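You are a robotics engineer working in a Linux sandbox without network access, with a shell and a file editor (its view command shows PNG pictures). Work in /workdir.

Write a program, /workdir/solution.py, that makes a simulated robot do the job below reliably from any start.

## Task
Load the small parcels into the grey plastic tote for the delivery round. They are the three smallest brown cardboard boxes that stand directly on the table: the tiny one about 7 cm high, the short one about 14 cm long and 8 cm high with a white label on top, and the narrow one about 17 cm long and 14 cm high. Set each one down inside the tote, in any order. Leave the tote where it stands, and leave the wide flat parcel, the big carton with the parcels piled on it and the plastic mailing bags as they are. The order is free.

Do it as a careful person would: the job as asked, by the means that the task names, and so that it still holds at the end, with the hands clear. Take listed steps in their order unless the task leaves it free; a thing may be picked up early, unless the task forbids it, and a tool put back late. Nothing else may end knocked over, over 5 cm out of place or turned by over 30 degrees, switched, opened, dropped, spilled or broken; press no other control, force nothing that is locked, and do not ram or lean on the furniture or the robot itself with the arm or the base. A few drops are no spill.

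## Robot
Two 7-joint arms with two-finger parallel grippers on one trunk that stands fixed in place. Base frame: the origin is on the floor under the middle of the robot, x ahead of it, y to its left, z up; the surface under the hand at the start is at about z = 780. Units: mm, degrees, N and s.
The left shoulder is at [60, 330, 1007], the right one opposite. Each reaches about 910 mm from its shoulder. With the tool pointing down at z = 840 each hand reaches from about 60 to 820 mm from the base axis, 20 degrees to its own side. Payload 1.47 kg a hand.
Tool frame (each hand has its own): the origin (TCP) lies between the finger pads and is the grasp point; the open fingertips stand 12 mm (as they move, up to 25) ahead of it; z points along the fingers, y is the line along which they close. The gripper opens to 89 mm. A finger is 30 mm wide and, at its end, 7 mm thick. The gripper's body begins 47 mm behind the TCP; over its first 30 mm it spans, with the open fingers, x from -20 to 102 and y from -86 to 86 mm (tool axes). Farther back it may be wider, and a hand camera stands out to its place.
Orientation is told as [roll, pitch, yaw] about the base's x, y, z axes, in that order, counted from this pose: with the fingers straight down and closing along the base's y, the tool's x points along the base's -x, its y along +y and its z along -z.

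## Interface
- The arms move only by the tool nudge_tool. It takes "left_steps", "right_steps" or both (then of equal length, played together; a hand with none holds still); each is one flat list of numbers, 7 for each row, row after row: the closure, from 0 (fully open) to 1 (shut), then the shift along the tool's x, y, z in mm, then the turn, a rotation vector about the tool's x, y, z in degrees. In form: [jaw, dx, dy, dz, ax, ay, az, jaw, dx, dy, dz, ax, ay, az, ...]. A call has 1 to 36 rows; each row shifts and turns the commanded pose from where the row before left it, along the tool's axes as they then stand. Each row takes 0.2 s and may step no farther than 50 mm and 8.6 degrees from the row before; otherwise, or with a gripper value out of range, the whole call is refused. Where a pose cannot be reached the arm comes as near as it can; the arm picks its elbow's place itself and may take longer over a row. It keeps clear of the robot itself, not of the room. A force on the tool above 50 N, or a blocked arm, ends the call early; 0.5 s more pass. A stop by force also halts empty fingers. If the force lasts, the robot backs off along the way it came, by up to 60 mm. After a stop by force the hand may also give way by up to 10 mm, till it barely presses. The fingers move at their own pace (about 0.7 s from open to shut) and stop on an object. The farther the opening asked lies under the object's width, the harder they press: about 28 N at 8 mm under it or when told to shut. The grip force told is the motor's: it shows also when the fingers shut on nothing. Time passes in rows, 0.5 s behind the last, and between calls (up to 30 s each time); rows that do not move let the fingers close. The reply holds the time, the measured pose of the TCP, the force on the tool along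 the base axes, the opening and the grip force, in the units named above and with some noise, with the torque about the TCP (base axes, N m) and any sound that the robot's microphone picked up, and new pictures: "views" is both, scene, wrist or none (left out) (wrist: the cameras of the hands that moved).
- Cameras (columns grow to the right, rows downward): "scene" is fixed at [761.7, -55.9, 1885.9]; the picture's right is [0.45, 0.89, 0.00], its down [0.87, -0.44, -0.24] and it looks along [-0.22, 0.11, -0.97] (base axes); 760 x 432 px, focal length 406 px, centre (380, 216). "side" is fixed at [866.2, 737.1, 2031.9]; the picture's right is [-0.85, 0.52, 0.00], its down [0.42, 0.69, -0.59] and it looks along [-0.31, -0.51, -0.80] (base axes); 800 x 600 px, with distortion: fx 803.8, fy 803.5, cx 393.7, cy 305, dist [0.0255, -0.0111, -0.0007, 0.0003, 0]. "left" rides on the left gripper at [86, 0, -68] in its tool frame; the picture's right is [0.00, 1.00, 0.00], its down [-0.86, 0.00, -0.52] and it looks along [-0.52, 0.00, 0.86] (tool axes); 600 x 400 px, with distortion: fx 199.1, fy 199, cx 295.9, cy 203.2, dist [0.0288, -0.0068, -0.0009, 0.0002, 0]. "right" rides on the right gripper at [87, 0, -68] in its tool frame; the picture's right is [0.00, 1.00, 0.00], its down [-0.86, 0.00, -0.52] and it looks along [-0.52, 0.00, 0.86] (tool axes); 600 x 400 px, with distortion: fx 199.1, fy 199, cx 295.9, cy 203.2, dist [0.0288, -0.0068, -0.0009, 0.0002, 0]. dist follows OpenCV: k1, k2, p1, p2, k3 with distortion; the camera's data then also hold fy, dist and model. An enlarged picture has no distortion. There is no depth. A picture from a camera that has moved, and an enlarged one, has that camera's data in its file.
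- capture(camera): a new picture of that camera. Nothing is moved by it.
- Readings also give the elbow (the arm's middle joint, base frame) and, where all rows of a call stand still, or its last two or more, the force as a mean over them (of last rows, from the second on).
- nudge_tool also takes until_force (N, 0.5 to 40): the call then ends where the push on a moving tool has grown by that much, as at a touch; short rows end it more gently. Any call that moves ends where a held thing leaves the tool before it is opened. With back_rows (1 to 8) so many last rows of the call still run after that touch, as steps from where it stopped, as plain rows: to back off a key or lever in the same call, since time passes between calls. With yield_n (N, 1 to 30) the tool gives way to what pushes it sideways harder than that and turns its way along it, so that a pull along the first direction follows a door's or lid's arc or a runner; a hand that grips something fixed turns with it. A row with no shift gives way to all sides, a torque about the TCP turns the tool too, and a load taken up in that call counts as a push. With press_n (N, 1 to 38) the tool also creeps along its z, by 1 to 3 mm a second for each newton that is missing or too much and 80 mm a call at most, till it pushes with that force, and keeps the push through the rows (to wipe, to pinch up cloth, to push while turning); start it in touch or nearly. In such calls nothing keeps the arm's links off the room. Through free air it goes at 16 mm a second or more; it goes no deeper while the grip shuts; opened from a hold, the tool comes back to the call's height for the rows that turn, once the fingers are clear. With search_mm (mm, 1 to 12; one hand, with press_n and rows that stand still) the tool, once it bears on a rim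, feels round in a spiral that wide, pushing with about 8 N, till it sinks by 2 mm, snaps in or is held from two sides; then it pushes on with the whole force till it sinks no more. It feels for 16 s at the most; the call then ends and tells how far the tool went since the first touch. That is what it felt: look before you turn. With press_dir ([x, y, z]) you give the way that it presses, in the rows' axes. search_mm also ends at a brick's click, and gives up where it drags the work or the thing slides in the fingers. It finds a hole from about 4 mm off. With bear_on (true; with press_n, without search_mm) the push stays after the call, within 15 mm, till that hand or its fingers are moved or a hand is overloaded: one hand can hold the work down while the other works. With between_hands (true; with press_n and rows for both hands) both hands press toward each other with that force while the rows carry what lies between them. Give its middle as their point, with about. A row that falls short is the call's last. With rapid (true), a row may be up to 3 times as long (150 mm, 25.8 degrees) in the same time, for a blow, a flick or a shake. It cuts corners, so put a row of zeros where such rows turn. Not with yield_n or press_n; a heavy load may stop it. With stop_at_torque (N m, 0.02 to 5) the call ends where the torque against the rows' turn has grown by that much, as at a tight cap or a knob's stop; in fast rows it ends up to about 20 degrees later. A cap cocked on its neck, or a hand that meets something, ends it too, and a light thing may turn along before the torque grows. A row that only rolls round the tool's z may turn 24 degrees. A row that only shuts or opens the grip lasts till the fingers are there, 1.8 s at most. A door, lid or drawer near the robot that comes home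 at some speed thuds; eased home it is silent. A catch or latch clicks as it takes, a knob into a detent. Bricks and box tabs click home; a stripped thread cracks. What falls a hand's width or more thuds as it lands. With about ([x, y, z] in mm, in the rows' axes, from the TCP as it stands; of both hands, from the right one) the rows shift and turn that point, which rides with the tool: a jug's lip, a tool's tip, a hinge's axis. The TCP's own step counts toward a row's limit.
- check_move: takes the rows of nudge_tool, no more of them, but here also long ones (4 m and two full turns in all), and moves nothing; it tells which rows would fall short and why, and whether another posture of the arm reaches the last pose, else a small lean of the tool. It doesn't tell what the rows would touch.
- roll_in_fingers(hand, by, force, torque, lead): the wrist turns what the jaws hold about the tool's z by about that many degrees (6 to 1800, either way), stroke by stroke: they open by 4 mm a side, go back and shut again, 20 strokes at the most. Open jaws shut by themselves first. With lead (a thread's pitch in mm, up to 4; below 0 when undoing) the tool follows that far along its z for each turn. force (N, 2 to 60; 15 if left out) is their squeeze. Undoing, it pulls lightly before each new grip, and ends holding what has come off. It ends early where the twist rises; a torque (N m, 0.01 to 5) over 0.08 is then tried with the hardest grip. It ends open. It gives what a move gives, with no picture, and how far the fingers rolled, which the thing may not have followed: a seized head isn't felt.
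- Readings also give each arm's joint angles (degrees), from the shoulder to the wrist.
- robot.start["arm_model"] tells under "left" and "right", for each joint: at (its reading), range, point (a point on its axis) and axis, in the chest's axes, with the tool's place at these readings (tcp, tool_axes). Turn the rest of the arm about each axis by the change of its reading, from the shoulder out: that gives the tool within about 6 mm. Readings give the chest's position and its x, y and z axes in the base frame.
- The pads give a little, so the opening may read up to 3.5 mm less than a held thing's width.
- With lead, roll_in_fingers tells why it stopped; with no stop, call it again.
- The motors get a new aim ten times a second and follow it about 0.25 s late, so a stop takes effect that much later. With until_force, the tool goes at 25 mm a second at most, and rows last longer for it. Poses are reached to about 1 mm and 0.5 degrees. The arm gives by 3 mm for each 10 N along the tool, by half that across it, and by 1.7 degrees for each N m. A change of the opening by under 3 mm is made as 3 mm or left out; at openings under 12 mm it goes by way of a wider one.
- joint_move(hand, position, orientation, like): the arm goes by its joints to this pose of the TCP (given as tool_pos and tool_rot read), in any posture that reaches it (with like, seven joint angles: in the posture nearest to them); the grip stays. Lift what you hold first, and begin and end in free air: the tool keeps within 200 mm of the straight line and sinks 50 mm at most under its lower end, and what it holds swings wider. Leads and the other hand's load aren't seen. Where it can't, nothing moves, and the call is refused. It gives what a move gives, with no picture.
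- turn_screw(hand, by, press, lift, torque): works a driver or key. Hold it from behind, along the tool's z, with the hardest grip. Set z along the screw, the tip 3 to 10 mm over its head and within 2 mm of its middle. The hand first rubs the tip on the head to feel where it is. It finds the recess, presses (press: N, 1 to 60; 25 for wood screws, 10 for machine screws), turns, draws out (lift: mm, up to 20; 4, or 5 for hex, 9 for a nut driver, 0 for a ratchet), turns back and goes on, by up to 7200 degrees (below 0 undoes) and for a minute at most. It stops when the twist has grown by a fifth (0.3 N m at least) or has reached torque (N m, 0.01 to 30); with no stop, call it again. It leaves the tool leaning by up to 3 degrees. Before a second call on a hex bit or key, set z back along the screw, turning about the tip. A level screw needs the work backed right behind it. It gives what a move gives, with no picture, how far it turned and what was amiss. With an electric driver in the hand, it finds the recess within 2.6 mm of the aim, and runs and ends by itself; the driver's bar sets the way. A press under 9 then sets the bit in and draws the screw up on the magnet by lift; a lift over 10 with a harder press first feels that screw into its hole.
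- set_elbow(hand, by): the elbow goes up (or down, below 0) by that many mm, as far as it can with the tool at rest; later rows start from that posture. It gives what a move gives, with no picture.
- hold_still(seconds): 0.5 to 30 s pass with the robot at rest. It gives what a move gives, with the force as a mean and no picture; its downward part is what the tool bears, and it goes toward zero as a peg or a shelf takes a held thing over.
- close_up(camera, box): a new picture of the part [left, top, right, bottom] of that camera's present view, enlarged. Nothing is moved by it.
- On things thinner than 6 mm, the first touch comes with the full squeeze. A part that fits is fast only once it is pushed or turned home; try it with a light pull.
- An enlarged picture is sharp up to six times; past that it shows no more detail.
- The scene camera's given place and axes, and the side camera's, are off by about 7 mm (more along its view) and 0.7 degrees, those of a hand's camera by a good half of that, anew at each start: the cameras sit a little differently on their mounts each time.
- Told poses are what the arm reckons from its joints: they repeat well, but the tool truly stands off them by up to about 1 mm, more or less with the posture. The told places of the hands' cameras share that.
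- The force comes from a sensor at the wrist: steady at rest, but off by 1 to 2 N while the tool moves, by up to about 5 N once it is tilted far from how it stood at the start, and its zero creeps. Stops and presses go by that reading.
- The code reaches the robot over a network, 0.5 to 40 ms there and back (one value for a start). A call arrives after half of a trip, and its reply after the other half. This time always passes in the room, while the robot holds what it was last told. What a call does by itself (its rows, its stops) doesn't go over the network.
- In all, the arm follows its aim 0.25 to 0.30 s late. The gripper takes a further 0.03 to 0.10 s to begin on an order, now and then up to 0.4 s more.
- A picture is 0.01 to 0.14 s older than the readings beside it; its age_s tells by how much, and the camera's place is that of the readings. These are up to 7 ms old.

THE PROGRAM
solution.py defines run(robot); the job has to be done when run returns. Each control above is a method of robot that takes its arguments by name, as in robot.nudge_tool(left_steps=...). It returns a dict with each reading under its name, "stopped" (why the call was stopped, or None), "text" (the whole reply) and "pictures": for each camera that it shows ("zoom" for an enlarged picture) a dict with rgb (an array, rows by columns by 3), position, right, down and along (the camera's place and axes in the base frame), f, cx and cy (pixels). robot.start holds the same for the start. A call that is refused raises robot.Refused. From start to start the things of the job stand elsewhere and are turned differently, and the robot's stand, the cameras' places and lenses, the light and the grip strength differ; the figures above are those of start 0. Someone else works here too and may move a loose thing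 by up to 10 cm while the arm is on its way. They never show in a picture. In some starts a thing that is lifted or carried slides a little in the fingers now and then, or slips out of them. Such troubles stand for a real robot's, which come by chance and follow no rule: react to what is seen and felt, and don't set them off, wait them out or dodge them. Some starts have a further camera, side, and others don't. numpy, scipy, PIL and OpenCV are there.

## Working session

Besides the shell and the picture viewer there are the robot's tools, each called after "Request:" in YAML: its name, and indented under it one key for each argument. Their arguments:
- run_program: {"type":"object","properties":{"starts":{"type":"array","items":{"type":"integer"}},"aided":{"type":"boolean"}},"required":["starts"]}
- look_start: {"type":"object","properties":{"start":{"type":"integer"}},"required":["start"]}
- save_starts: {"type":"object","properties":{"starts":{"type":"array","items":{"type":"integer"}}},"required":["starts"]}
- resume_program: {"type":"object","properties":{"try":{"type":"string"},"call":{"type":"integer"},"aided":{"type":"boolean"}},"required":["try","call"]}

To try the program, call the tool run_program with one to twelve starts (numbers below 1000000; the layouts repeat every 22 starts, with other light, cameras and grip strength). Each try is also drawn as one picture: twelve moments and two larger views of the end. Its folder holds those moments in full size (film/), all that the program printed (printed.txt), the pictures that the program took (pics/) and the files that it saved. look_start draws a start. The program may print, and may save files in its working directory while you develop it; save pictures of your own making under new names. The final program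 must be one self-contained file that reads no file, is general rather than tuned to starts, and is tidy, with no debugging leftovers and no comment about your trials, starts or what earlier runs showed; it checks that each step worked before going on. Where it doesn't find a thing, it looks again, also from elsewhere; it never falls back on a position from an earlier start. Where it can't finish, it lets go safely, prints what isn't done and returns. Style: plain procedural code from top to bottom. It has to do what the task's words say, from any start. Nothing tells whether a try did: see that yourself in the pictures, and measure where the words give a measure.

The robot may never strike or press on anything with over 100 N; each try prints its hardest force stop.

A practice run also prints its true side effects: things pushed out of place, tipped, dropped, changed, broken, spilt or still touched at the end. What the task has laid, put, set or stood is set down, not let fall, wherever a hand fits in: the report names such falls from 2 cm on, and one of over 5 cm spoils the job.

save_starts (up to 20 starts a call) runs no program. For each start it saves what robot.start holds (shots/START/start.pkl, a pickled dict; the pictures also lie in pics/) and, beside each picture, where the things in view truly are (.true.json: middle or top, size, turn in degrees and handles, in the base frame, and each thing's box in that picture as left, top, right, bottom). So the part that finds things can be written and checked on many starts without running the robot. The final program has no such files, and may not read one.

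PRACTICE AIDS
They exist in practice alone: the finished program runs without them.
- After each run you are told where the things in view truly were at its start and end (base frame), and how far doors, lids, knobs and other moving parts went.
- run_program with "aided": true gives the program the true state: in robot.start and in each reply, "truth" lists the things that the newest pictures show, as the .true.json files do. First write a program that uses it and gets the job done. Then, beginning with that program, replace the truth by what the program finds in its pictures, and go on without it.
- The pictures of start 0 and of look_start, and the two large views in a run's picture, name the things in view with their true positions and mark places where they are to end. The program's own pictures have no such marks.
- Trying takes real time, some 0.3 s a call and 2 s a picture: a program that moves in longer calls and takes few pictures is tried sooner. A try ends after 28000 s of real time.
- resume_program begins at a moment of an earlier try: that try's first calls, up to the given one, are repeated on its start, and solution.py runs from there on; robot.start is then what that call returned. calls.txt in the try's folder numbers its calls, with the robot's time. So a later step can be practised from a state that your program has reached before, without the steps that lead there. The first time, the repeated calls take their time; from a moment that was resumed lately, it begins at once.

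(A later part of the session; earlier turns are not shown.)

```bash
cd /workdir && cat src/e_move* src/f_look* src/g_work* src/h_job*
```

```text
# ---------------------------------------------------------------- motion

def tool_frame(reading, hand):
    angles = Rotation.from_euler("xyz", reading[hand + "_tool_rot"], degrees=True)
    return np.array(reading[hand + "_tool_pos"], float), angles.as_matrix() @ np.diag([-1.0, 1.0, -1.0])


def present_pose(reading, hand):
    position, axes = tool_frame(reading, hand)
    heading = np.degrees(np.arctan2(axes[0, 1], -axes[1, 1]))
    return np.append(position, [heading, np.degrees(np.arcsin(axes[2, 0]))])


def reachable_axes(hand, pose):
    """The pose's axes, leaned away from the shoulder as little as it takes to be within reach."""
    axes = tool_axes(pose)
    hinge = np.append(turn_xy(np.array([0.0, -1.0]), bearing(hand, pose)), 0)
    leaned = Rotation.from_rotvec(np.arange(0, 40, 0.5)[:, None] * hinge, degrees=True).as_matrix() @ axes
    over = stretch(hand, pose[:3], leaned[:, :, 2])
    return leaned[np.argmin(np.maximum(over, 8))]


def path_rows(reading, hand, poses, jaw, step):
    """Rows that lead through the poses without turning the last joint through its end stop."""
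    position, axes = tool_frame(reading, hand)
    here = present_pose(reading, hand)
    joint = reading[hand + "_joint angles"][6] * (1 if hand == "left" else -1)
    here[3] = bearing(hand, here) + joint + wrap(twist(hand, here) - joint)
    rows = []
    for pose in poses:
        there = np.array(pose, float)
        there[3] = bearing(hand, there) + twist(hand, there)
        count = int(np.ceil(max(np.linalg.norm((there - here)[:3]) / step, np.linalg.norm((there - here)[3:]) / 8, 1)))
        for between in np.linspace(here, there, count + 1)[1:]:
            goal = reachable_axes(hand, between)
            turn = Rotation.from_matrix(axes.T @ goal).as_rotvec(degrees=True)
            parts = int(np.linalg.norm(turn) // 8.5) + 1
            for part in range(parts):
                rows.append([jaw, *(axes.T @ (between[:3] - position) / parts), *(turn / parts)])
                axes = axes @ Rotation.from_rotvec(turn / parts, degrees=True).as_matrix()
            position = between[:3]
        here = there
    return rows


def shift_rows(state, hand, shifts):
    """Rows that shift a hand by these base-frame steps without turning it."""
    return [[state["jaw"][hand], *shift, 0, 0, 0] for shift in shifts @ tool_frame(state["reading"], hand)[1]]


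def play(state, rows, **options):
    """Run each hand's rows, in as many calls as it takes; False if a call was stopped."""
    for i in range(0, max(map(len, rows.values())), 36):
        steps = {hand + "_steps": np.ravel(rows[hand][i:i + 36]).astype(float).tolist() for hand in rows}
        state["reading"] = state["robot"].nudge_tool(**steps, **options)
        if state["reading"]["stopped"]:
            return False
    return True


def move(state, hand, *poses, step=45.0, **options):
    rows = path_rows(state["reading"], hand, poses, state["jaw"][hand], step)
    return play(state, {hand: rows + shift_rows(state, hand, np.zeros((3, 3)))}, **options)


def set_jaws(state, hand, opening):
    jaw = float(np.clip(1 - opening / FULL_OPENING, 0, 1))
    if jaw != state["jaw"][hand]:
        state["jaw"][hand] = jaw
        play(state, {hand: shift_rows(state, hand, np.zeros((3, 3)))})


def at_height(pose, z):
    return np.array([pose[0], pose[1], z, pose[3], pose[4]], float)


def drawn_in(hand, pose):
    """The pose pulled toward the shoulder, to where the hand has room to turn."""
    out = pose[:2] - SHOULDER[hand][:2]
    return np.append(SHOULDER[hand][:2] + out * min(1.0, TURN_RADIUS / np.linalg.norm(out)), pose[2:])


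def travel(state, hand, pose, height=TRAVEL_Z, **options):
    """Go to a pose by way of the free air above everything on the table."""
    here = present_pose(state["reading"], hand)
    up, over = at_height(here, max(height, here[2])), at_height(pose, max(height, pose[2]))
    way = [up, drawn_in(hand, up), drawn_in(hand, over), over, np.array(pose, float)]
    return move(state, hand, *[b for a, b in zip([here] + way, way) if np.abs(b - a).max() > 0.1], **options)


def park(state, hand):
    """Move a hand out of the way and unwind its shoulder, which creeps round from move to move."""
    if np.linalg.norm(present_pose(state["reading"], hand)[:3] - PARK[hand][:3]) > 20:
        travel(state, hand, PARK[hand])
    robot, reading = state["robot"], state["reading"]
    if np.abs(np.subtract(reading[hand + "_joint angles"], PARK_JOINTS[hand])).max() > 35:
        with contextlib.suppress(robot.Refused):
            state["reading"] = robot.joint_move(hand=hand, position=list(reading[hand + "_tool_pos"]),
                                                orientation=list(reading[hand + "_tool_rot"]), like=PARK_JOINTS[hand])


def make_room_for(state, hand):
    park(state, "left" if hand == "right" else "right")


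# ---------------------------------------------------------------- looking

def photograph(state, camera):
    return view_from(state["robot"].capture(camera=camera)["pictures"][camera])


def hand_photograph(state, hand):
    reading = state["reading"]
    return dict(photograph(state, hand), tool=tool_frame(reading, hand), opening=reading[hand + "_width"])


def hand_view(state, hand, view):
    """A hand's picture with its camera's place corrected, the hand itself masked and the materials told apart."""
    error, table = state["cameras"][hand]
    view["position"] = view["position"] + view["tool"][1] @ error
    hide_hand(view, view["opening"])
    return view | materials(view["rgb"], table)


def look(state, hand):
    return hand_view(state, hand, hand_photograph(state, hand))


def look_from(state, hand, poses):
    """Views from these poses; a hand's first ones also calibrate its camera."""
    make_room_for(state, hand)
    set_jaws(state, hand, FULL_OPENING)
    views = []
    for pose in poses:
        travel(state, hand, pose)
        views.append(hand_photograph(state, hand))
    if hand not in state["cameras"]:
        state["cameras"][hand] = mount_error(views), table_tones(views[0])
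    return [hand_view(state, hand, view) for view in views]


def calibrate_scene(state, view, tote):
    """Note the shift that makes the scene camera agree with the hands' cameras about the tote."""
    table = table_tones(view)
    seen, score = search([view | materials(view["rgb"], table)], "tote", TOTE_SIZE, {}, around(tote, 40))
    if score > FOUND:
        state["cameras"]["scene"] = np.append(tote[:2] - seen[:2], 0), table


def scene_views(state):
    if "scene" not in state["cameras"]:
        return []
    shift, table = state["cameras"]["scene"]
    view = photograph(state, "scene")
    return [dict(view, position=view["position"] + shift) | materials(view["rgb"], table)]


def find_parcel(state, views, name, world, enough):
    """Look for a parcel where it is likeliest first, then anywhere and lying on any of its faces; its box, or None."""
    size = PARCELS[name]
    sizes = [(*sorted(size[:k] + size[k + 1:], reverse=True), size[k]) for k in (2, 1, 0)]
    searches = [(TABLE_AREA, sizes), (around(world["tote"], 190), sizes)]
    if name in state["loaded"]:
        searches.insert(0, (around(world["tote"], 190), [state["loaded"][name]]))
    elif name not in state["slipped"]:
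        searches.insert(0, (TABLE_AREA, sizes[:1]))
    best = (None, enough)
    for area, shapes in searches:
        box, score = max((search(views, name, shape, world, area) for shape in shapes), key=lambda fit: fit[1])
        # In the tote the light is poor, but there is nothing to mistake for a parcel.
        if score > FOUND or score > FAINT and in_tote(box, world["tote"]):
            return box
        best = max(best, (box, score), key=lambda fit: fit[1])
    return best[0]


def find_things(state, views, enough):
    """Everything that the views show, the large things first so that the small ones are not mistaken for them."""
    world = {}
    for name, size in (("tote", TOTE_SIZE), ("flat", FLAT_SIZE), ("carton", CARTON_SIZE)):
        box, score = search(views, name, size, world, TABLE_AREA)
        if score < (enough if name == "tote" else 0.8 * enough):
            return {}
        world[name] = box
    for name in sorted(PARCELS, key=lambda name: (name in state["loaded"], PARCELS[name]), reverse=True):
        box = find_parcel(state, views, name, world, enough)
        if box is not None:
            world[name] = box
    return world


def survey(state):
    """Find everything afresh, with further views if a parcel is missing."""
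    views = look_from(state, "left", LOOKOUTS["left"])
    park(state, "left")
    scene = photograph(state, "scene")
    views += look_from(state, "right", LOOKOUTS["right"])
    world = find_things(state, views, FOUND)
    if not set(PARCELS) <= set(world):
        world = find_things(state, views[-2:] + look_from(state, "right", FURTHER_LOOKOUTS), FAINT) or world
    if world and "scene" not in state["cameras"]:
        calibrate_scene(state, scene, world["tote"])
    return world


def confirm(state, world, name, hand, enough):
    """Look for a parcel from just above it; where it stands, or None if it is not about where it was."""
    box = world[name]
    seen, score = search([look(state, hand)], name, box[4:], others(world, name), around(box, 110))
    return aligned(seen, box) if score > enough and displacement(seen, box) < 20 else None


def tote_has_moved(state, world, hand, held):
    """Check the tote from above the place where a held parcel is to go; if it has moved, so has its load."""
    before = world["tote"]
    tote, score = search([look(state, hand)] + scene_views(state), "tote", TOTE_SIZE, {"held": held}, around(before, 125))
    if score < FOUND or displacement(tote, before) < 15:
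        return False
    world["tote"] = tote = aligned(tote, before)
    for name in state["loaded"].keys() & world.keys():
        world[name][:2] = tote[:2] + turn_xy(world[name][:2] - before[:2], tote[3] - before[3])
        world[name][3] += tote[3] - before[3]
    return True


# ---------------------------------------------------------------- handling

def holding(state, hand):
    return state["reading"][hand + "_gripper_force"] > GRIP_FORCE / 3


def feel_to(state, hand, pose, step=10.0):
    """Move slowly and stop at a light touch; False if there was one."""
    return move(state, hand, pose, step=step, until_force=6)


def withdraw(state, hand):
    """Rise straight up, gently at first."""
    here = present_pose(state["reading"], hand)
    if here[2] < TRAVEL_Z - 50:
        move(state, hand, at_height(here, here[2] + 50), step=15)
        move(state, hand, drawn_back(here, TRAVEL_Z))


def drawn_back(pose, z):
    """The pose at this height, shifted to the side that the hand leans to, where it has most room."""
    return at_height(pose, z) - [*turn_xy(np.array([0.7 * pose[4], 0]), pose[3]), 0, 0, 0]


def hover(state, hand, pose, z):
    """Come to this height above a pose with the elbow up; False if something was in the way."""
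    travel(state, hand, drawn_back(pose, max(z, TRAVEL_Z - 60)))
    state["reading"] = state["robot"].set_elbow(hand=hand, by=200)
    return feel_to(state, hand, drawn_back(pose, z))


def aim_at(state, world, name, hand, grip):
    """Come down over a parcel, looking twice on the way; where it stands, or None if it is not as expected."""
    top = world[name][2] + world[name][6]
    if not hover(state, hand, grasp_pose(world[name], grip), top + 130):
        return None
    seen = confirm(state, world, name, hand, FOUND)
    if seen is None or not feel_to(state, hand, at_height(grasp_pose(seen, grip), top + 32)):
        return None
    close, score = track([look(state, hand)], name, world | {name: seen})
    if score < FAINT:
        return None
    # From so near, the ends of the parcel are out of sight: only its sides count.
    close[:2] += turn_xy(turn_xy(seen[:2] - close[:2], -close[3]) * [1, 0], close[3])
    return close if displacement(close, seen) < 8 else None


def straddle(state, hand, box, grip):
    """Bring the open fingers down either side of a parcel, trying a little to each side if one lands on it."""
    for shift in (0, 2.5, -2.5):
        pose = grasp_pose(box, grip)
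        pose[:2] += turn_xy(np.array([0, shift]), box[3])
        feel_to(state, hand, at_height(pose, box[2] + box[6] + 32))
        if feel_to(state, hand, pose, step=4):
            return True
        move(state, hand, at_height(pose, box[2] + box[6] + 32), step=15)
    return False


def squeeze(state, hand, width):
    """Close bit by bit until the grip is firm, so that a soft parcel is not crushed."""
    for under in (3, 6, 9):
        set_jaws(state, hand, width - under)
        if state["reading"][hand + "_gripper_force"] > GRIP_FORCE:
            return abs(state["reading"][hand + "_width"] - width) < 6
    return False


def carry(state, hand, tote, box, grip):
    """Lift the held parcel well clear of the rim and bring it over this place; False if that failed."""
    goal, here = grasp_pose(box, grip), present_pose(state["reading"], hand)
    height = goal[2] + TOTE_SIZE[2] + RIM_CLEARANCE
    way = [at_height(goal, height)]
    if in_tote(here, tote) != in_tote(goal, tote):
        # Cross the rim on the side where there is table below, half turned.
        outside = goal if in_tote(here, tote) else here
        gate = np.array([tote[0] + 200, np.clip(outside[1], tote[1] - 170, tote[1] + 170), height, 0, (here[4] + goal[4]) / 2])
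        gate[3] = bearing(hand, gate) + (twist(hand, here) + twist(hand, goal)) / 2
        way.insert(0, gate)
    lifted = move(state, hand, at_height(here, height), step=30)
    return lifted and move(state, hand, *way, step=35) and holding(state, hand)


def set_down(state, hand, box, grip):
    """Lower the held parcel until it bears; False if it met something too high to be the floor, or was lost."""
    goal = grasp_pose(box, grip)
    if feel_to(state, hand, at_height(goal, goal[2] + 45), step=20):
        move(state, hand, at_height(goal, goal[2] - 10), step=2.5, until_force=5)
    return holding(state, hand) and present_pose(state["reading"], hand)[2] < goal[2] + 55


def deliver(state, world, waiting, plan):
    """Set the held parcel down in the tote, following the tote if it has been moved; where it now stands, or None."""
    name, hand, grip = plan["name"], plan["hand"], plan["grip"]
    for _ in range(3):
        if plan["cost"] > TOO_TIGHT or not carry(state, hand, world["tote"], plan["spot"], grip):
            return None
        held = plan["spot"] + np.eye(7)[2] * (present_pose(state["reading"], hand) - grasp_pose(plan["spot"], grip))[2]
        if not tote_has_moved(state, world, hand, held):
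            return plan["spot"] if set_down(state, hand, plan["spot"], grip) else None
        plan, _ = best_move(world, waiting, name, [(0.0, hand, grip)])
    return None


def load(state, world, waiting, plan):
    """Carry out one move; False if anything went otherwise than planned, so that a fresh survey is due."""
    name, hand, grip = plan["name"], plan["hand"], plan["grip"]
    make_room_for(state, hand)
    set_jaws(state, hand, opening_for(world[name]))
    box, spot = aim_at(state, world, name, hand, grip), None
    if box is not None and straddle(state, hand, box, grip) and squeeze(state, hand, box[5]):
        spot = deliver(state, world, waiting, plan)
        if spot is None and holding(state, hand):
            carry(state, hand, world["tote"], box, grip)
            set_down(state, hand, box, grip)
        if not holding(state, hand):
            state["slipped"].add(name)
    else:
        state["misses"][name] += 1
    set_jaws(state, hand, opening_for(world[name]))
    withdraw(state, hand)
    if spot is None:
        return False
    state["slipped"].discard(name)
    state["loaded"][name] = tuple(spot[4:])
    world[name], score = track([look(state, hand)], name, world | {name: spot})
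    return score > FOUND


# ---------------------------------------------------------------- freeing a parcel that cannot be gripped

def drag(state, world, name, hand, path):
    """Press on a parcel's top with the shut fingertips and slide it along."""
    make_room_for(state, hand)
    start = path[0]
    if hover(state, hand, start, start[2] + 110) and confirm(state, world, name, hand, FAINT) is not None:
        set_jaws(state, hand, 0)
        feel_to(state, hand, at_height(start, start[2] + 45))
        touched = not feel_to(state, hand, at_height(start, start[2] - 12), step=3)
        if touched and present_pose(state["reading"], hand)[2] < start[2] + 35:
            shifts = np.concatenate([np.zeros((5, 3)), np.tile((path[-1] - start)[:3] / 25, (25, 1))])
            down = -tool_frame(state["reading"], hand)[1][2]
            play(state, {hand: shift_rows(state, hand, shifts)}, press_n=PRESS_FORCE, press_dir=down.tolist())
    withdraw(state, hand)
    set_jaws(state, hand, FULL_OPENING)


def stand_up(state, paths):
    """Pinch a lying parcel between the fingertips of both hands and roll it over its far bottom edge."""
    park(state, "right")
    ready = True
    for hand, path in paths.items():
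        set_jaws(state, hand, 0)
        ready = ready and hover(state, hand, path[0], path[0][2] + 130) and feel_to(state, hand, path[0])
    if ready:
        apart = (paths["left"][0] - paths["right"][0])[:3]
        apart *= 5 / np.linalg.norm(apart)
        shifts = np.concatenate([np.zeros((10, 3)), np.diff(paths["left"][:, :3], axis=0), np.zeros((3, 3))])
        play(state, {hand: shift_rows(state, hand, shifts) for hand in paths}, press_n=PRESS_FORCE, between_hands=True)
        play(state, {hand: shift_rows(state, hand, np.tile(side * apart, (4, 1))) for hand, side in zip(paths, (1, -1))})
    for hand in paths:
        withdraw(state, hand)
        park(state, hand)
        set_jaws(state, hand, FULL_OPENING)


def free(state, world, name):
    """Stand a parcel up, or else slide it to where there is more room; False if there is no way to do either."""
    cost, paths = best_roll(world, name) if is_too_wide(world[name]) else (np.inf, None)
    if cost < TOO_TIGHT / 4:
        stand_up(state, paths)
        return True
    cost, hand, path = best_drag(world, name)
    if cost < TOO_TIGHT:
        drag(state, world, name, hand, path)
    return cost < TOO_TIGHT


# ---------------------------------------------------------------- the job

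def take_turn(state, world):
    """Do the next thing that brings the job on: "loaded" if all went to plan, "unsure" if a fresh survey is due,
    None if there is nothing to do."""
    waiting = [name for name in PARCELS if name in world and (name in state["slipped"] or not is_loaded(world, name))]
    movable = [name for name in waiting if not is_too_wide(world[name]) and access_cost(world, name, waiting) < TOO_TIGHT]
    if not any(access_cost(world, name, [name]) < TOO_TIGHT for name in movable):
        movable = []
    for name in waiting:
        if (name not in movable or state["misses"][name] >= 2) and state["shifts"][name] < 5 and free(state, world, name):
            state["shifts"][name] += 1
            state["misses"][name] = 0
            return "unsure"
    movable = [name for name in movable if state["misses"][name] < 4]
    if not movable:
        return None
    return "loaded" if load(state, world, movable, best_move(world, movable)[0]) else "unsure"


def let_go(state, hand):
    """Lower whatever a hand holds until it bears, and leave it there."""
    if holding(state, hand):
        feel_to(state, hand, at_height(present_pose(state["reading"], hand), TABLE_Z + 40))
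        set_jaws(state, hand, FULL_OPENING)
    withdraw(state, hand)


def run(robot):
    state = {"robot": robot, "reading": robot.start, "jaw": {"left": 0.0, "right": 0.0}, "cameras": {}, "loaded": {},
             "slipped": set(), "misses": collections.Counter(), "shifts": collections.Counter()}
    world, outcome, idle = {}, None, 0
    try:
        for _ in range(ROUNDS):
            if outcome != "loaded":
                world = survey(state)
            surveyed, outcome = outcome != "loaded", take_turn(state, world)
            idle = 0 if outcome else idle + surveyed
            if idle == 2 or idle and not state["slipped"] and all(is_loaded(world, name) for name in PARCELS):
                break
        for hand in PARK:
            park(state, hand)
    except robot.Refused as refusal:
        print("Stopping, as a call was refused:", refusal)
        for hand in PARK:
            with contextlib.suppress(robot.Refused):
                let_go(state, hand)
    undone = [name for name in PARCELS if not is_loaded(world, name) or name in state["slipped"]]
    for name in undone:
        trouble = "fell into the tote and was not set down again" if is_loaded(world, name) else "is not seen in the tote"
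        print(f"Not done: the {name} parcel {trouble}.")
    if not undone:
        print("All three parcels are set down in the tote.")
```

```bash
cd /workdir && cat src/c1_see.py src/c2_find.py src/y_dev.py; cat x4.py; cat t7.py; cat kit.py mk.py
```

```text
# ---------------------------------------------------------------- pictures

def project(view, points):
    """Pixels and depths of base-frame points."""
    local = (points - view["position"]) @ view["axes"].T
    return view["centre"] + view["focal"] * local[..., :2] / np.maximum(local[..., 2:], 1), local[..., 2]


def sample(image, pixels):
    """Values of an image at pixels of any shape; zero outside it."""
    rows = pixels.reshape(len(pixels), -1, 2).astype(np.float32)
    return cv2.remap(image, rows, None, cv2.INTER_LINEAR).reshape(pixels.shape[:-1] + image.shape[2:])


def blur(image, sigma):
    return cv2.GaussianBlur(image, (0, 0), sigma)


def tones(rgb):
    """Log brightness and two log colour ratios."""
    red, green, blue = np.moveaxis(np.log(rgb + 3), -1, 0)
    return np.dstack([green, red - green, green - blue])


def edge_field(rgb):
    """Thin edges as vectors at twice their normal's angle, with a length that saturates at 1."""
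    smooth = tones(blur(rgb, 1.0) + 4) * np.float32([1, 3, 2])
    dy, dx = np.gradient(smooth, axis=(0, 1))
    field = np.dstack([(dx * dx - dy * dy).sum(-1), (2 * dx * dy).sum(-1)])
    power = np.linalg.norm(field, axis=-1) + 1e-9
    ridge = (power / cv2.dilate(power, np.ones((3, 3)))) ** 3
    return field * (ridge / (power + EDGE_CONTRAST ** 2))[..., None]


def materials(rgb, table):
    """How much each pixel looks like a parcel (cardboard or label) and like grey plastic, given the table's tones."""
    light, red, yellow = np.moveaxis(tones(blur(rgb, 1.2)) - table, -1, 0)
    card = np.minimum((red - 0.3 * yellow - 0.03) / 0.015, (yellow - red + 0.15) / 0.05)
    neutral = np.minimum((-0.1 - yellow) / 0.05, (0.1 - np.abs(red + 0.11)) / 0.03)
    label, plastic = np.minimum(neutral, light / 0.15), np.minimum(neutral, 0.5 + (light - blur(light, 8)) / 0.2)
    maps = {"parcel": np.maximum(card, label), "card": card, "plastic": plastic}
    maps = {name: np.float32(np.clip(image, -1, 1)) for name, image in maps.items()}
    slopes = {name + " slope": 3 * np.dstack(np.gradient(blur(image, 2.4))[::-1]) for name, image in maps.items()}
    return maps | slopes


def table_tones(view):
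    """The commonest tones among the pixels that show the middle of the table."""
    points = np.dstack(np.meshgrid(np.arange(520, 950, 6), np.arange(-500, 250, 6), [TABLE_Z]))
    pixels, depth = project(view, points)
    shown = sample(tones(blur(view["rgb"], 1.2)), pixels)[in_view(view, pixels, depth)]
    shown = shown[(shown[:, 2] > 0.07) & (shown[:, 2] > 1.1 * shown[:, 1] - 0.03)]
    alike = np.linalg.norm(shown[::10, None, 1:] - shown[:, 1:], axis=-1) < 0.03
    return np.median(shown[alike[alike.sum(1).argmax()]], axis=0)


def view_from(picture):
    """An undistorted picture with its camera and its edges, thin and widened."""
    focal, centre = np.array([picture["f"], picture.get("fy", picture["f"])]), np.array([picture["cx"], picture["cy"]])
    lens = np.array([[focal[0], 0, centre[0]], [0, focal[1], centre[1]], [0, 0, 1]])
    rgb = np.asarray(picture["rgb"], np.float32)
    distortion = np.array(picture.get("dist", np.zeros(5)), float)
    warp, _ = cv2.initUndistortRectifyMap(lens, distortion, None, lens, rgb.shape[1::-1], cv2.CV_32FC2)
    rgb = cv2.remap(rgb, warp, None, cv2.INTER_LINEAR, borderMode=cv2.BORDER_REPLICATE)
    clear = sample(np.pad(np.full(np.subtract(rgb.shape[:2], 8), 5000, np.float32), 4), warp)
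    thin = edge_field(rgb)
    wide = 4 * blur(thin, 2.5)
    wide /= np.maximum(np.linalg.norm(wide, axis=-1, keepdims=True), 1)
    return {"position": np.array(picture["position"], float), "focal": focal, "centre": centre, "rgb": rgb,
            "axes": np.array([picture["right"], picture["down"], picture["along"]], float),
            "thin": 1.2 * blur(thin, 0.8), "wide": wide, "clear": clear}


def edge_match(view, lines, width, material=None, sides=None):
    """For each piece of these polylines: how well an edge lies on it, with the material on its inner side,
    and the length of it that is seen."""
    pixels, depth = project(view, lines)
    middle, depth = (pixels[..., 1:, :] + pixels[..., :-1, :]) / 2, np.minimum(depth[..., 1:], depth[..., :-1])
    du, dv = np.moveaxis(np.diff(pixels, axis=-2), -1, 0)
    square = du * du + dv * dv + 1e-9
    field = sample(view[width], middle)
    match = (field[..., 0] * (dv * dv - du * du) - 2 * field[..., 1] * du * dv) / square
    if material:
        slope, inward = sample(view[material + " slope"], middle), middle.mean((1, 2), keepdims=True) - middle
        side = sides[:, None] * np.sign(inward[..., 0] * dv - inward[..., 1] * du)
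        match = match + 0.5 * side * (slope[..., 0] * dv - slope[..., 1] * du) / np.sqrt(square)
    return match, np.sqrt(square) * depth / view["focal"][0] * in_view(view, middle, depth)


def in_view(view, pixels, depth):
    return (depth > 20) & (depth < sample(view["clear"], pixels) + 5)


def polylines(segments, pieces):
    segments = np.array(segments, float)
    return np.linspace(segments[:, 0], segments[:, 1], pieces + 1, axis=1)


def climb(score, starts, unit, steps):
    """Raise a score by moving each start along the rows of unit, in ever finer steps."""
    moves = np.array(list(itertools.product((0, -1, 1), repeat=len(unit)))) @ unit
    for step in steps:
        for _ in range(6):
            tried = starts[:, None] + step * moves
            scores = score(tried.reshape(-1, tried.shape[-1])).reshape(tried.shape[:2])
            starts = tried[np.arange(len(tried)), scores.argmax(1)]
            if not scores.argmax(1).any():
                break
    return starts, scores.max(1)


def mount_error(views):
    """How far the hand's camera sits from its told place (tool axes), judged by the wide open fingers."""
    y = FULL_OPENING / 2
    outline = np.array([[(-14, y, -25), (-14, y, -7)], [(-14, y, -7), (-14, y, 11)], [(-13, y, 11.5), (12, y, 11.5)],
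                        [(14, y + 2.5, 12), (14, y + 7, 12)], [(14, y + 8, 10), (14, y + 8, -2)],
                        [(14, y + 10, -6), (14, y + 10, -24)]])
    lines = polylines(np.concatenate([outline, outline * [1, -1, 1]]), 8)

    def score(errors, width):
        total = 0
        for view in views:
            match, weight = edge_match(view, (lines - errors[:, None, None]) @ view["tool"][1].T + view["tool"][0], width)
            total = total + (match * weight).sum((1, 2))
        return total

    grid = np.array(list(itertools.product(range(-12, 13, 2), repeat=3)), float)
    errors = grid[np.argsort(-score(grid, "wide"))[:8]]
    errors, _ = climb(lambda e: score(e, "wide"), errors, np.eye(3), (1.5, 0.7))
    errors, scores = climb(lambda e: score(e, "thin"), errors, np.eye(3), (0.5, 0.25, 0.1))
    return errors[scores.argmax()]


# ---------------------------------------------------------------- finding boxes

def hide_hand(view, opening):
    """Mark the part of a hand's picture that its own palm and fingers cover."""
    half = opening / 2
    finger = np.array([(x, y, z) for x in (-16, 16) for y, z in ((half - 1, 15), (half + 10, 15), (half - 4, -45),
                                                                 (half + 38, -48))])
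    palm = np.array([(x, y, z) for y in (-60, 60) for x, z in ((-30, -50), (39, -50), (39, -70), (-30, -70))])
    for part in (finger, finger * [1, -1, 1], palm):
        pixels, _ = project(view, view["tool"][0] + part @ view["tool"][1].T)
        cv2.fillConvexPoly(view["clear"], cv2.convexHull(np.round(pixels).astype(np.int32)), 0)


def solids(world):
    """The world as plain boxes: the tote as its four walls, the carton with its pile."""
    boxes = [bulk(name, box) for name, box in others(world, "tote").items()]
    for axis, side in itertools.product((0, 1), (-1, 1) if "tote" in world else ()):
        wall = world["tote"].copy()
        wall[:2] += turn_xy(np.eye(2)[axis] * side * (wall[4 + axis] - TOTE_RIM) / 2, wall[3])
        wall[4 + axis] = TOTE_RIM
        boxes.append(wall)
    return boxes


def behind(view, world):
    """The view with everything hidden that lies behind these things."""
    height, width = view["clear"].shape
    pixels = np.dstack(np.meshgrid(np.arange(1, width, 3), np.arange(1, height, 3)))
    rays = (pixels - view["centre"]) / view["focal"] @ view["axes"][:2] + view["axes"][2]
    depth = np.full(rays.shape[:2], np.inf, np.float32)
    for box in solids(world):
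        local = np.dstack([turn_xy(rays, -box[3]), rays[..., 2]]) + 1e-9
        middle = np.append(turn_xy(box[:2] - view["position"][:2], -box[3]), box[2] + box[6] / 2 - view["position"][2])
        reach = np.abs(box[4:] / 2 / local)
        enter, leave = (middle / local - reach).max(-1), (middle / local + reach).min(-1)
        depth = np.where((enter < leave) & (enter > 0), np.minimum(depth, enter), depth).astype(np.float32)
    depth = cv2.erode(cv2.resize(depth, (width, height), interpolation=cv2.INTER_NEAREST), np.ones((7, 7)))
    return dict(view, clear=np.minimum(view["clear"], depth))


def material_of(name):
    return {"tote": "plastic", "carton": "card"}.get(name, "parcel")


def rectangle(u, v):
    corners = [(u, v, 1), (-u, v, 1), (-u, -v, 1), (u, -v, 1)]
    return list(zip(corners, corners[1:] + corners[:1]))


def shape_of(name, size):
    """A thing's edges and colour spots in box coordinates, each with the faces from which it can be seen
    and with a sign: 1 where the thing's material lies on or within it, -1 where it must not."""
    if name == "tote":
        edges = rectangle(*(1 - 3 / size[:2])) + rectangle(*(1 - 2 * TOTE_RIM / size[:2]))
        spots = polylines(rectangle(*(1 - (TOTE_RIM + 1) / size[:2])), 8)[:, 1:].reshape(-1, 3)
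        return polylines(edges, 10), np.array([[0, 0, 1]]), np.repeat([1, -1], 4), spots, np.array([[0, 0, 1]]), 1
    shrink = 1 - 4 / size
    corners = list(itertools.product((-1, 1), repeat=3))
    edges = [(a, b) for a, b in itertools.combinations(corners, 2) if np.dot(a, b) == 1]
    faces = [np.add(a, b) // 2 for a, b in edges]
    if tuple(size) == PARCELS.get(name):
        marks = rectangle(*(LABEL_SIZE / size[:2] / shrink[:2])) if name == "short" else rectangle(0.9, 2 / size[1])[::2]
        edges, faces = edges + marks, faces + [(0, 0, 1)] * len(marks)
    normals = np.repeat(np.array([(0, 0, 1), (1, 0, 0), (-1, 0, 0), (0, 1, 0), (0, -1, 0)]), 9, axis=0)
    spots = np.array([np.insert(pair, np.abs(normal).argmax(), normal.sum())
                      for normal in normals[::9] for pair in itertools.product((-0.75, 0.0, 0.75), repeat=2)])
    low = spots[:, 2] < 0
    beside = spots[low] + 0.3 * normals[low] - [0, 0, 0.25]
    signs = np.repeat([1, -1], [len(spots), len(beside)])
    spots, normals = np.concatenate([spots, beside]), np.concatenate([normals, normals[low]])
    lines, spots = [(points * shrink + [0, 0, 1]) / [1, 1, 2] for points in (polylines(edges, 6), spots)]
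    return lines, np.array(faces), np.ones(len(lines)), spots, normals, signs


def likeness(views, name, shape, boxes, width):
    """How well each box agrees with the edges and the colours of the views; about 1 at best."""
    if len(boxes) > 2000:
        return np.concatenate([likeness(views, name, shape, part, width) for part in np.array_split(boxes, 2)])
    lines, line_faces, line_signs, spots, spot_faces, spot_signs = shape
    lines = box_points(boxes, lines.reshape(-1, 3)).reshape((-1,) + lines.shape)
    spots = box_points(boxes, spots)
    edge, edge_weight, colour, colour_weight = 0, boxes[:, 4] * len(views) / 2, 0, 2 * len(views)
    for view in views:
        eye = view["position"] - boxes[:, :3] - boxes[:, 6:] * [0, 0, 0.5]
        eye = np.column_stack([turn_xy(eye, -boxes[:, 3]), eye[:, 2]])[:, None] / boxes[:, None, 4:] * 2
        match, weight = edge_match(view, lines, width, material_of(name), line_signs)
        weight *= ((eye * line_faces).max(-1) > 1.05)[..., None]
        edge, edge_weight = edge + (match * weight).sum((1, 2)), edge_weight + weight.sum((1, 2))
        pixels, depth = project(view, spots)
        weight = np.clip(((eye * spot_faces).sum(-1) - 1) / np.linalg.norm(eye, axis=-1) * 2, 0, 1)
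        weight = weight * in_view(view, pixels, depth)
        match = sample(view[material_of(name)], pixels) * spot_signs
        colour, colour_weight = colour + (match * weight).sum(1), colour_weight + weight.sum(1)
    return edge / edge_weight + 0.3 * colour / colour_weight


def best_fit(views, name, world, boxes, spacing):
    """Settle the likeliest few of these boxes onto the edges near them; the best one and its likeness."""
    shape = shape_of(name, boxes[0, 4:])
    unit = np.eye(7)[[0, 1, 3]] * [1, 1, 1, np.degrees(2 / boxes[0, 4]), 1, 1, 1]
    boxes = boxes[np.argsort(-likeness(views, name, shape, boxes, "wide"))]
    starts = []
    while len(boxes) and len(starts) < 8:
        starts.append(boxes[0])
        apart = np.abs(boxes[:, :2] - boxes[0, :2]).max(1) > 1.5 * spacing
        boxes = boxes[apart | (np.abs(wrap(boxes[:, 3] - boxes[0, 3], 180)) > 20)]
    boxes, _ = climb(lambda b: likeness(views, name, shape, b, "wide"), np.array(starts), unit, (spacing / 2, spacing / 4))
    boxes, scores = climb(lambda b: likeness(views, name, shape, b, "thin"), boxes, unit, (3, 1.2, 0.5, 0.2))
    if name != "tote":
        scores -= np.clip(-fixed_gap(world, parcel_balls(boxes)) - OVERLAP, 0, 20) / 40
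    return boxes[scores.argmax()], scores.max()


def track(views, name, world):
    """The best fit of a known thing close to where it was last seen, and its likeness."""
    box = world[name]
    turn = np.degrees(2 / box[4])
    shifts = [(x, y, 0, a * turn, 0, 0, 0) for x, y, a in itertools.product(range(-12, 13, 3), repeat=3) if abs(a) < 7]
    rest = others(world, name)
    return best_fit([behind(view, rest) for view in views], name, rest, box + shifts, 3.0)


def search(views, name, size, world, area):
    """The likeliest place in the area for a thing of this size that keeps clear of the known things."""
    views = [behind(view, world) for view in views]
    step = 6 + size[0] / 35
    places = np.array(list(itertools.product(*[np.arange(low, high, step) for low, high in area], [TABLE_Z])))
    room = np.full(len(places), np.inf)
    for other, box in world.items() if name != "tote" else ():
        gap = outline_distance(places, box, box[4:6])
        if other == "tote":
            inside = -outline_distance(places, box, TOTE_INSIDE)
            places[inside > 0, 2] += TOTE_FLOOR
            gap = np.maximum(gap, inside)
        room = np.minimum(room, gap)
    core = np.array([(u, v, w) for u, v in ((0, 0), (1, 0), (-1, 0), (0, 1), (0, -1)) for w in (0.1, 1)])
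    core *= (0.35 * size[1], 0.35 * size[1], size[2])
    votes, seen = 0, 0
    for view in views:
        pixels, depth = project(view, places + core[:, None])
        visible = in_view(view, pixels, depth)
        votes = votes + (visible * sample(view[material_of(name)], pixels)).sum(0)
        seen = seen + visible.sum(0)
    places = places[(votes > (-0.4 if name == "tote" else 0.2) * seen) & (room > size[1] / 2 - 20)]
    yaws = np.arange(0, 180, np.degrees(2 * step / size[0]))
    boxes = np.array([[*place, yaw, *size] for place in places for yaw in yaws])
    return best_fit(views, name, world, boxes, step) if len(boxes) else (None, 0.0)


import pickle as _pk, time as _tm
_LOG = []
def _say(*a):
    with open('trace.txt', 'a') as f: print(*a, file=f)
def _r(b): return None if b is None else np.round(b, 1).tolist()
class _Proxy:
    def __init__(s, robot): s.r = robot; s.start = robot.start; s.Refused = robot.Refused; s.n = 0; s.last = robot.start
    def __getattr__(s, name):
        def call(**k):
            r = getattr(s.r, name)(**k); s.n += 1
            if name in ('capture', 'close_up'):
                pic = {a: b for a, b in list(r['pictures'].values())[0].items() if a != 'rgb'}
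                _LOG.append({'cam': k['camera'], 'pic': pic, 'n': s.n, 'reading': {a: b for a, b in s.last.items() if a not in ('pictures', 'truth')}})
                _pk.dump(_LOG, open('log.pkl', 'wb')); _say(f'  #{s.n} pic {len(_LOG)} {k["camera"]}')
                return r
            s.last = r
            for hand in ('left', 'right'):
                if k.get('hand') == hand or hand + '_steps' in k:
                    o = {a: b for a, b in k.items() if 'steps' not in a}
                    _say(f"  #{s.n} [{r['t']:.1f}] {hand} n={len(k.get(hand + '_steps', [])) // 7} {o} pose={_r(present_pose(r, hand))} w={r[hand+'_width']} g={r[hand+'_gripper_force']} F={r[hand+'_ft_force']} T={r[hand+'_ft_torque']} q={np.round(r[hand+'_joint angles']).astype(int).tolist()} stop={(r['stopped'] or '')[11:70]}")
            extra = [l for l in r["text"].split("\n") if l and not l.startswith(("t:", "left_", "right_", "chest", "stops so far", "stopped in", "left joints", "right joints"))]
            if extra and name != 'set_elbow': _say("     TEXT", extra)
            return r
        return call
def _spy(name, show):
    f = globals()[name]
    def g(*a, **k):
        t = _tm.process_time(); r = f(*a, **k); _say(name.upper(), show(a, r), f'{_tm.process_time() - t:.1f}s'); return r
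    globals()[name] = g
_spy('search', lambda a, r: f'{a[1]} {len(a[0])}v {_r(r[0])} {r[1]:.2f}')
_spy('track', lambda a, r: f'{a[1]} {_r(r[0])} {r[1]:.2f}')
_spy('survey', lambda a, r: f"{ {n: np.round(b).astype(int).tolist() for n, b in r.items()} } cams { {n: _r(c[0]) for n, c in a[0]['cameras'].items()} }")
_spy('best_move', lambda a, r: f"{r[0]['name']} {r[0]['hand']} {_r(r[0]['grip'])} {_r(r[0]['spot'])} {r[0]['cost']:.1f} {r[1]:.1f}")
for _n in ('aim_at', 'deliver'): _spy(_n, lambda a, r: _r(r))
for _n in ('straddle', 'squeeze', 'set_down', 'tote_has_moved', 'load'): _spy(_n, lambda a, r: r)
_spy('free', lambda a, r: f'{a[2]} {_r(a[1][a[2]])} {r}')
_spy('drag', lambda a, r: f'{a[3]} {_r(a[4][0])} -> {_r(a[4][-1][:2])}')
_spy('stand_up', lambda a, r: {h: (_r(p[0]), _r(p[-1][:3])) for h, p in a[1].items()})
_run = run
def run(robot): _run(_Proxy(robot))

# practice only: open the jaws at a random moment of a carry
_carry0, _play0, _drops = carry, play, collections.Counter()
_armed = {}
def carry(state, hand, tote, box, grip):
    rng = _armed.setdefault("rng", np.random.default_rng(int(abs(sum(state["reading"]["right_joint angles"])) * 100)))
    key = tuple(sorted(box[4:]))
    _armed["rows"] = int(rng.integers(12, 29)) if _drops[key] < 1 and sum(_drops.values()) < 3 and rng.random() < 0.7 else None
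    _armed["key"] = key
    r = _carry0(state, hand, tote, box, grip)
    _armed["rows"] = None
    return r
def play(state, rows, **options):
    k = _armed.get("rows")
    if k is None: return _play0(state, rows, **options)
    (hand, r), = rows.items()
    if k >= len(r) - 2:
        _armed["rows"] = max(k - len(r) + 2, 1); return _play0(state, rows, **options)
    _armed["rows"] = None; _drops[_armed["key"]] += 1
    _play0(state, {hand: [list(x) for x in r[:k]] + [[0.0, *x[1:]] for x in r[k:k + 3]]})
    _say("INJECT", _armed["key"], _r(present_pose(state["reading"], hand)))
    return False
# practice only: a wrong belief stands in for a thing that was moved
_survey0, _n = survey, []
def survey(state):
    world = _survey0(state)
    rng = np.random.default_rng(int(abs(sum(state["robot"].start["right_joint angles"])) * 100))
    if not _n:
        _n.append(1)
        name = rng.choice(["tote", "tote", "tiny", "short", "narrow"])
        d = turn_xy(np.array([rng.uniform(30, 95), 0]), rng.uniform(0, 360)); a = rng.uniform(-15, 15)
        world[name][:2] += d; world[name][3] += a
        _say("INJECT belief", name, _r(d), round(a))
    return world
from t5 import *
w=world(6); w['short']=np.array([411,-323,784,0,142,83,85.]); w['tiny']=np.array([328,-203,784,0,100,68,66.])
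np.set_printoptions(precision=0,suppress=True)
for b in ([482,119,780,76,168,139,80],[601,52,780,20,168,139,80],[700,200,780,45,168,139,80],[760,150,780,100,168,139,80],[640,-140,780,100,168,139,80],[420,-160,784,0,168,139,80]):
    w['narrow']=np.array(b,float); t=time.time(); c,p=S.best_roll(w,'narrow'); d=S.best_drag(w,'narrow')
    print(b[:4],round(c,1),p and {h:(q[0],q[-1][:3]) for h,q in p.items()},'drag',round(d[0],1),d[1],d[2] is not None and (d[2][0],d[2][-1][:2]),round(time.time()-t,1))
import numpy as np, json, glob, pickle, cv2
from scipy.spatial.transform import Rotation as Rot
R0=np.diag([-1.,1,-1])
def truth(s):
    T={}
    for f in glob.glob(f'/workdir/shots/{s}/pics/*.true.json'):
        for t in json.load(open(f))['things']: T[t['name']]=t
    return T
def start(s): return pickle.load(open(f'/workdir/shots/{s}/start.pkl','rb'))
def loadpic(f):
    p=json.load(open(f[:-4]+'.json')); p={k:(np.array(v) if isinstance(v,list) else v) for k,v in p.items()}
    p['rgb']=cv2.imread(f)[:,:,::-1].copy(); return p
def project(p,X):
    X=np.asarray(X,float)-p['position']
    z=X@p['along']; x=X@p['right']/z; y=X@p['down']/z
    if 'dist' in p:
        k1,k2,p1,p2,k3=p['dist']; r=x*x+y*y; g=1+r*(k1+r*(k2+r*k3))
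        x,y=x*g+2*p1*x*y+p2*(r+2*x*x), y*g+p1*(r+2*y*y)+2*p2*x*y
    return np.stack([p['cx']+p['f']*x,p['cy']+p.get('fy',p['f'])*y],-1)
def ray(p,uv):
    K=np.array([[p['f'],0,p['cx']],[0,p.get('fy',p['f']),p['cy']],[0,0,1.]])
    n=cv2.undistortPoints(np.array(uv,float).reshape(-1,1,2),K,np.array(p.get('dist',np.zeros(5)),float)).reshape(-1,2)
    return n[:,:1]*p['right']+n[:,1:]*p['down']+p['along']
def onplane(p,uv,z):
    d=ray(p,uv); return p['position']+d*((z-p['position'][2])/d[:,2:])
def corners(c,size,yaw):
    s=np.array([[x,y,z] for z in(-1,1) for x,y in((-1,-1),(1,-1),(1,1),(-1,1))])*np.array(size)/2
    return s@Rot.from_euler('z',yaw,degrees=True).as_matrix().T+c
E12=[(0,1),(1,2),(2,3),(3,0),(4,5),(5,6),(6,7),(7,4),(0,4),(1,5),(2,6),(3,7)]
def drawbox(im,p,c,size,yaw,col=(0,255,0),k=1):
    C=corners(np.array(c),size,yaw)
    for a,b in E12:
        P=C[a]+np.linspace(0,1,12)[:,None]*(C[b]-C[a])
        if ((P-p['position'])@p['along']).min()<10: continue
        uv=(project(p,P)+.5)*k-.5
        cv2.polylines(im,[np.round(uv*16).astype(np.int32)],False,col,1,cv2.LINE_AA,4)
def fk(m,q):
    q=np.atleast_2d(q); n=len(q)
    R=np.tile(np.eye(3),(n,1,1)); t=np.tile([0,0,1007.],(n,1)); P=[];A=[]
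    for j in range(7):
        a=np.array(m['axis'][j]);a/=np.linalg.norm(a);p=np.array(m['point'][j])
        P.append(R@p+t);A.append(R@a)
        Rj=Rot.from_rotvec(np.radians(q[:,j]-m['at'][j])[:,None]*a).as_matrix()
        t=t+np.einsum('nij,nj->ni',R,p-Rj@p); R=R@Rj
    return R@np.array(m['tcp'])+t, R@np.array(m['tool_axes']).T, np.stack(P,1), np.stack(A,1)
def ik(m,p,R,q,it=60):
    q=np.array(q,float); lo,hi=np.array(m['range']).T
    for i in range(it):
        t,Rt,P,A=fk(m,q)
        e=np.hstack([(p-t)/300,Rot.from_matrix(R@Rt.transpose(0,2,1)).as_rotvec()])
        J=np.concatenate([np.cross(A,t[:,None]-P)/300,A],2).transpose(0,2,1)
        dq=np.einsum('nji,nj->ni',J,np.linalg.solve(J@J.transpose(0,2,1)+1e-3*np.eye(6),e[...,None])[...,0])
        dq*=np.minimum(1,0.3/(np.abs(dq).max(1,keepdims=True)+1e-9))
        q=np.clip(q+np.degrees(dq),lo+2,hi-2)
    return q,np.linalg.norm(e,axis=1)*300,P
def runlog(d):
    L=pickle.load(open(f'{d}/log.pkl','rb'))
    for e in L:
        f=glob.glob(f"{d}/pics/{e['n']:03d}_*.png")
        e['pic']['rgb']=cv2.imread(f[0])[:,:,::-1].copy()
    return L
def grid(ims,n,size=(600,400)):
    ims=[cv2.resize(i,size,interpolation=cv2.INTER_AREA) for i in ims]
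    while len(ims)%n: ims.append(ims[0]*0)
    return np.vstack([np.hstack(ims[i:i+n]) for i in range(0,len(ims),n)])
def runlog(d):
    L=pickle.load(open(f'{d}/log.pkl','rb'))
    fs=[f for f in sorted(glob.glob(f"{d}/pics/*.png")) if '/000_' not in f]
    for e,f in zip(L,fs):
        if 'rgb' not in e['pic']: e['pic']['rgb']=cv2.imread(f)[:,:,::-1].copy()
    return L
NAMES={"tiny parcel":"tiny","short parcel":"short","narrow parcel":"narrow","tote box":"tote","wide flat parcel":"flat"}
def tbox(t):
    a,b,h=t['size']; c=t['centre']
    return np.array([c[0],c[1],c[2]-h/2,t['yaw']+(90 if b>a else 0),max(a,b),min(a,b),h],float)
def tworld(T):
    w={n:tbox(T[k]) for k,n in NAMES.items() if k in T}
    if 'flat' in w:
        c,s=np.cos(np.radians(64)),np.sin(np.radians(64))
        w['carton']=np.array([w['flat'][0]+102+c*172.5+s*130,w['flat'][1]+161+s*172.5-c*130,780,64,345,260,205])
    return w
RUNS=[f'runs/007_start{s}' for s in (2,3,4,5,6,7,9)]+['runs/006_start0']+[f'runs/008_start{s}' for s in (8,10,11,12,13,14,15,16,18,19,20,21)]
_runlog=runlog
def runlog(d):
    L=_runlog(d); s=int(d.split('start')[-1]); fl=None
    for e in L[::-1]:
        fl=e['truth'].get('wide flat parcel',fl)
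    for s2 in (s,s+22,s%22):
        if fl is None and glob.glob(f'/workdir/shots/{s2}'): fl=truth(s2).get('wide flat parcel')
    for e in L:
        if fl: e['truth'].setdefault('wide flat parcel',fl)
    return L
def views_of(S,L):
    """all hand views of a log, calibrated"""
    out=[]
    for h in('left','right'):
        V=[]
        for e in L:
            if e['cam']==h and not e['zoom']:
                v=S.view_from(e['pic']); v['tool']=S.tool_frame(e['reading'],h); v['e']=e; v['tag']=e['tag']; v['hand']=h; v['width']=e['reading'][h+'_width']; V.append(v)
        W=[v for v in V if v['width']>88 and v['tag'][:4] in('surv','high','afte')][:4]
        if not W: continue
        E=S.mount_error(W)
        for v in V: v['position']=v['position']+v['tool'][1]@E; S.hide_hand(v,v['width'])
        T=S.table_tones(([v for v in V if v['tag'] in('survey2','surveyL')]+V)[0])
        for v in V: v.update(S.materials(v['rgb'],T)); v['T']=T
        out+=V
    return sorted(out,key=lambda v:v['e']['n'])

def drawb(im,S,v,b,col,k=1):
    U=np.array([[x,y,z] for z in(0,1) for x,y in((-1,-1),(1,-1),(1,1),(-1,1))],float); uv,d=S.project(v,S.box_points(b,U))
    for a,c in E12:
        if min(d[a],d[c])>20: cv2.line(im,tuple(np.round(((uv[a]+.5)*k-.5)*16).astype(int).tolist()),tuple(np.round(((uv[c]+.5)*k-.5)*16).astype(int).tolist()),col,1,cv2.LINE_AA,4)
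import sys,types,glob
def load(*parts):
    m=types.ModuleType('S'); fs=[f for p in parts for f in sorted(glob.glob(f'/workdir/src/{p}*_*.py'))]
    exec(compile(''.join(open(f).read() for f in fs),'S','exec'),m.__dict__); return m
```

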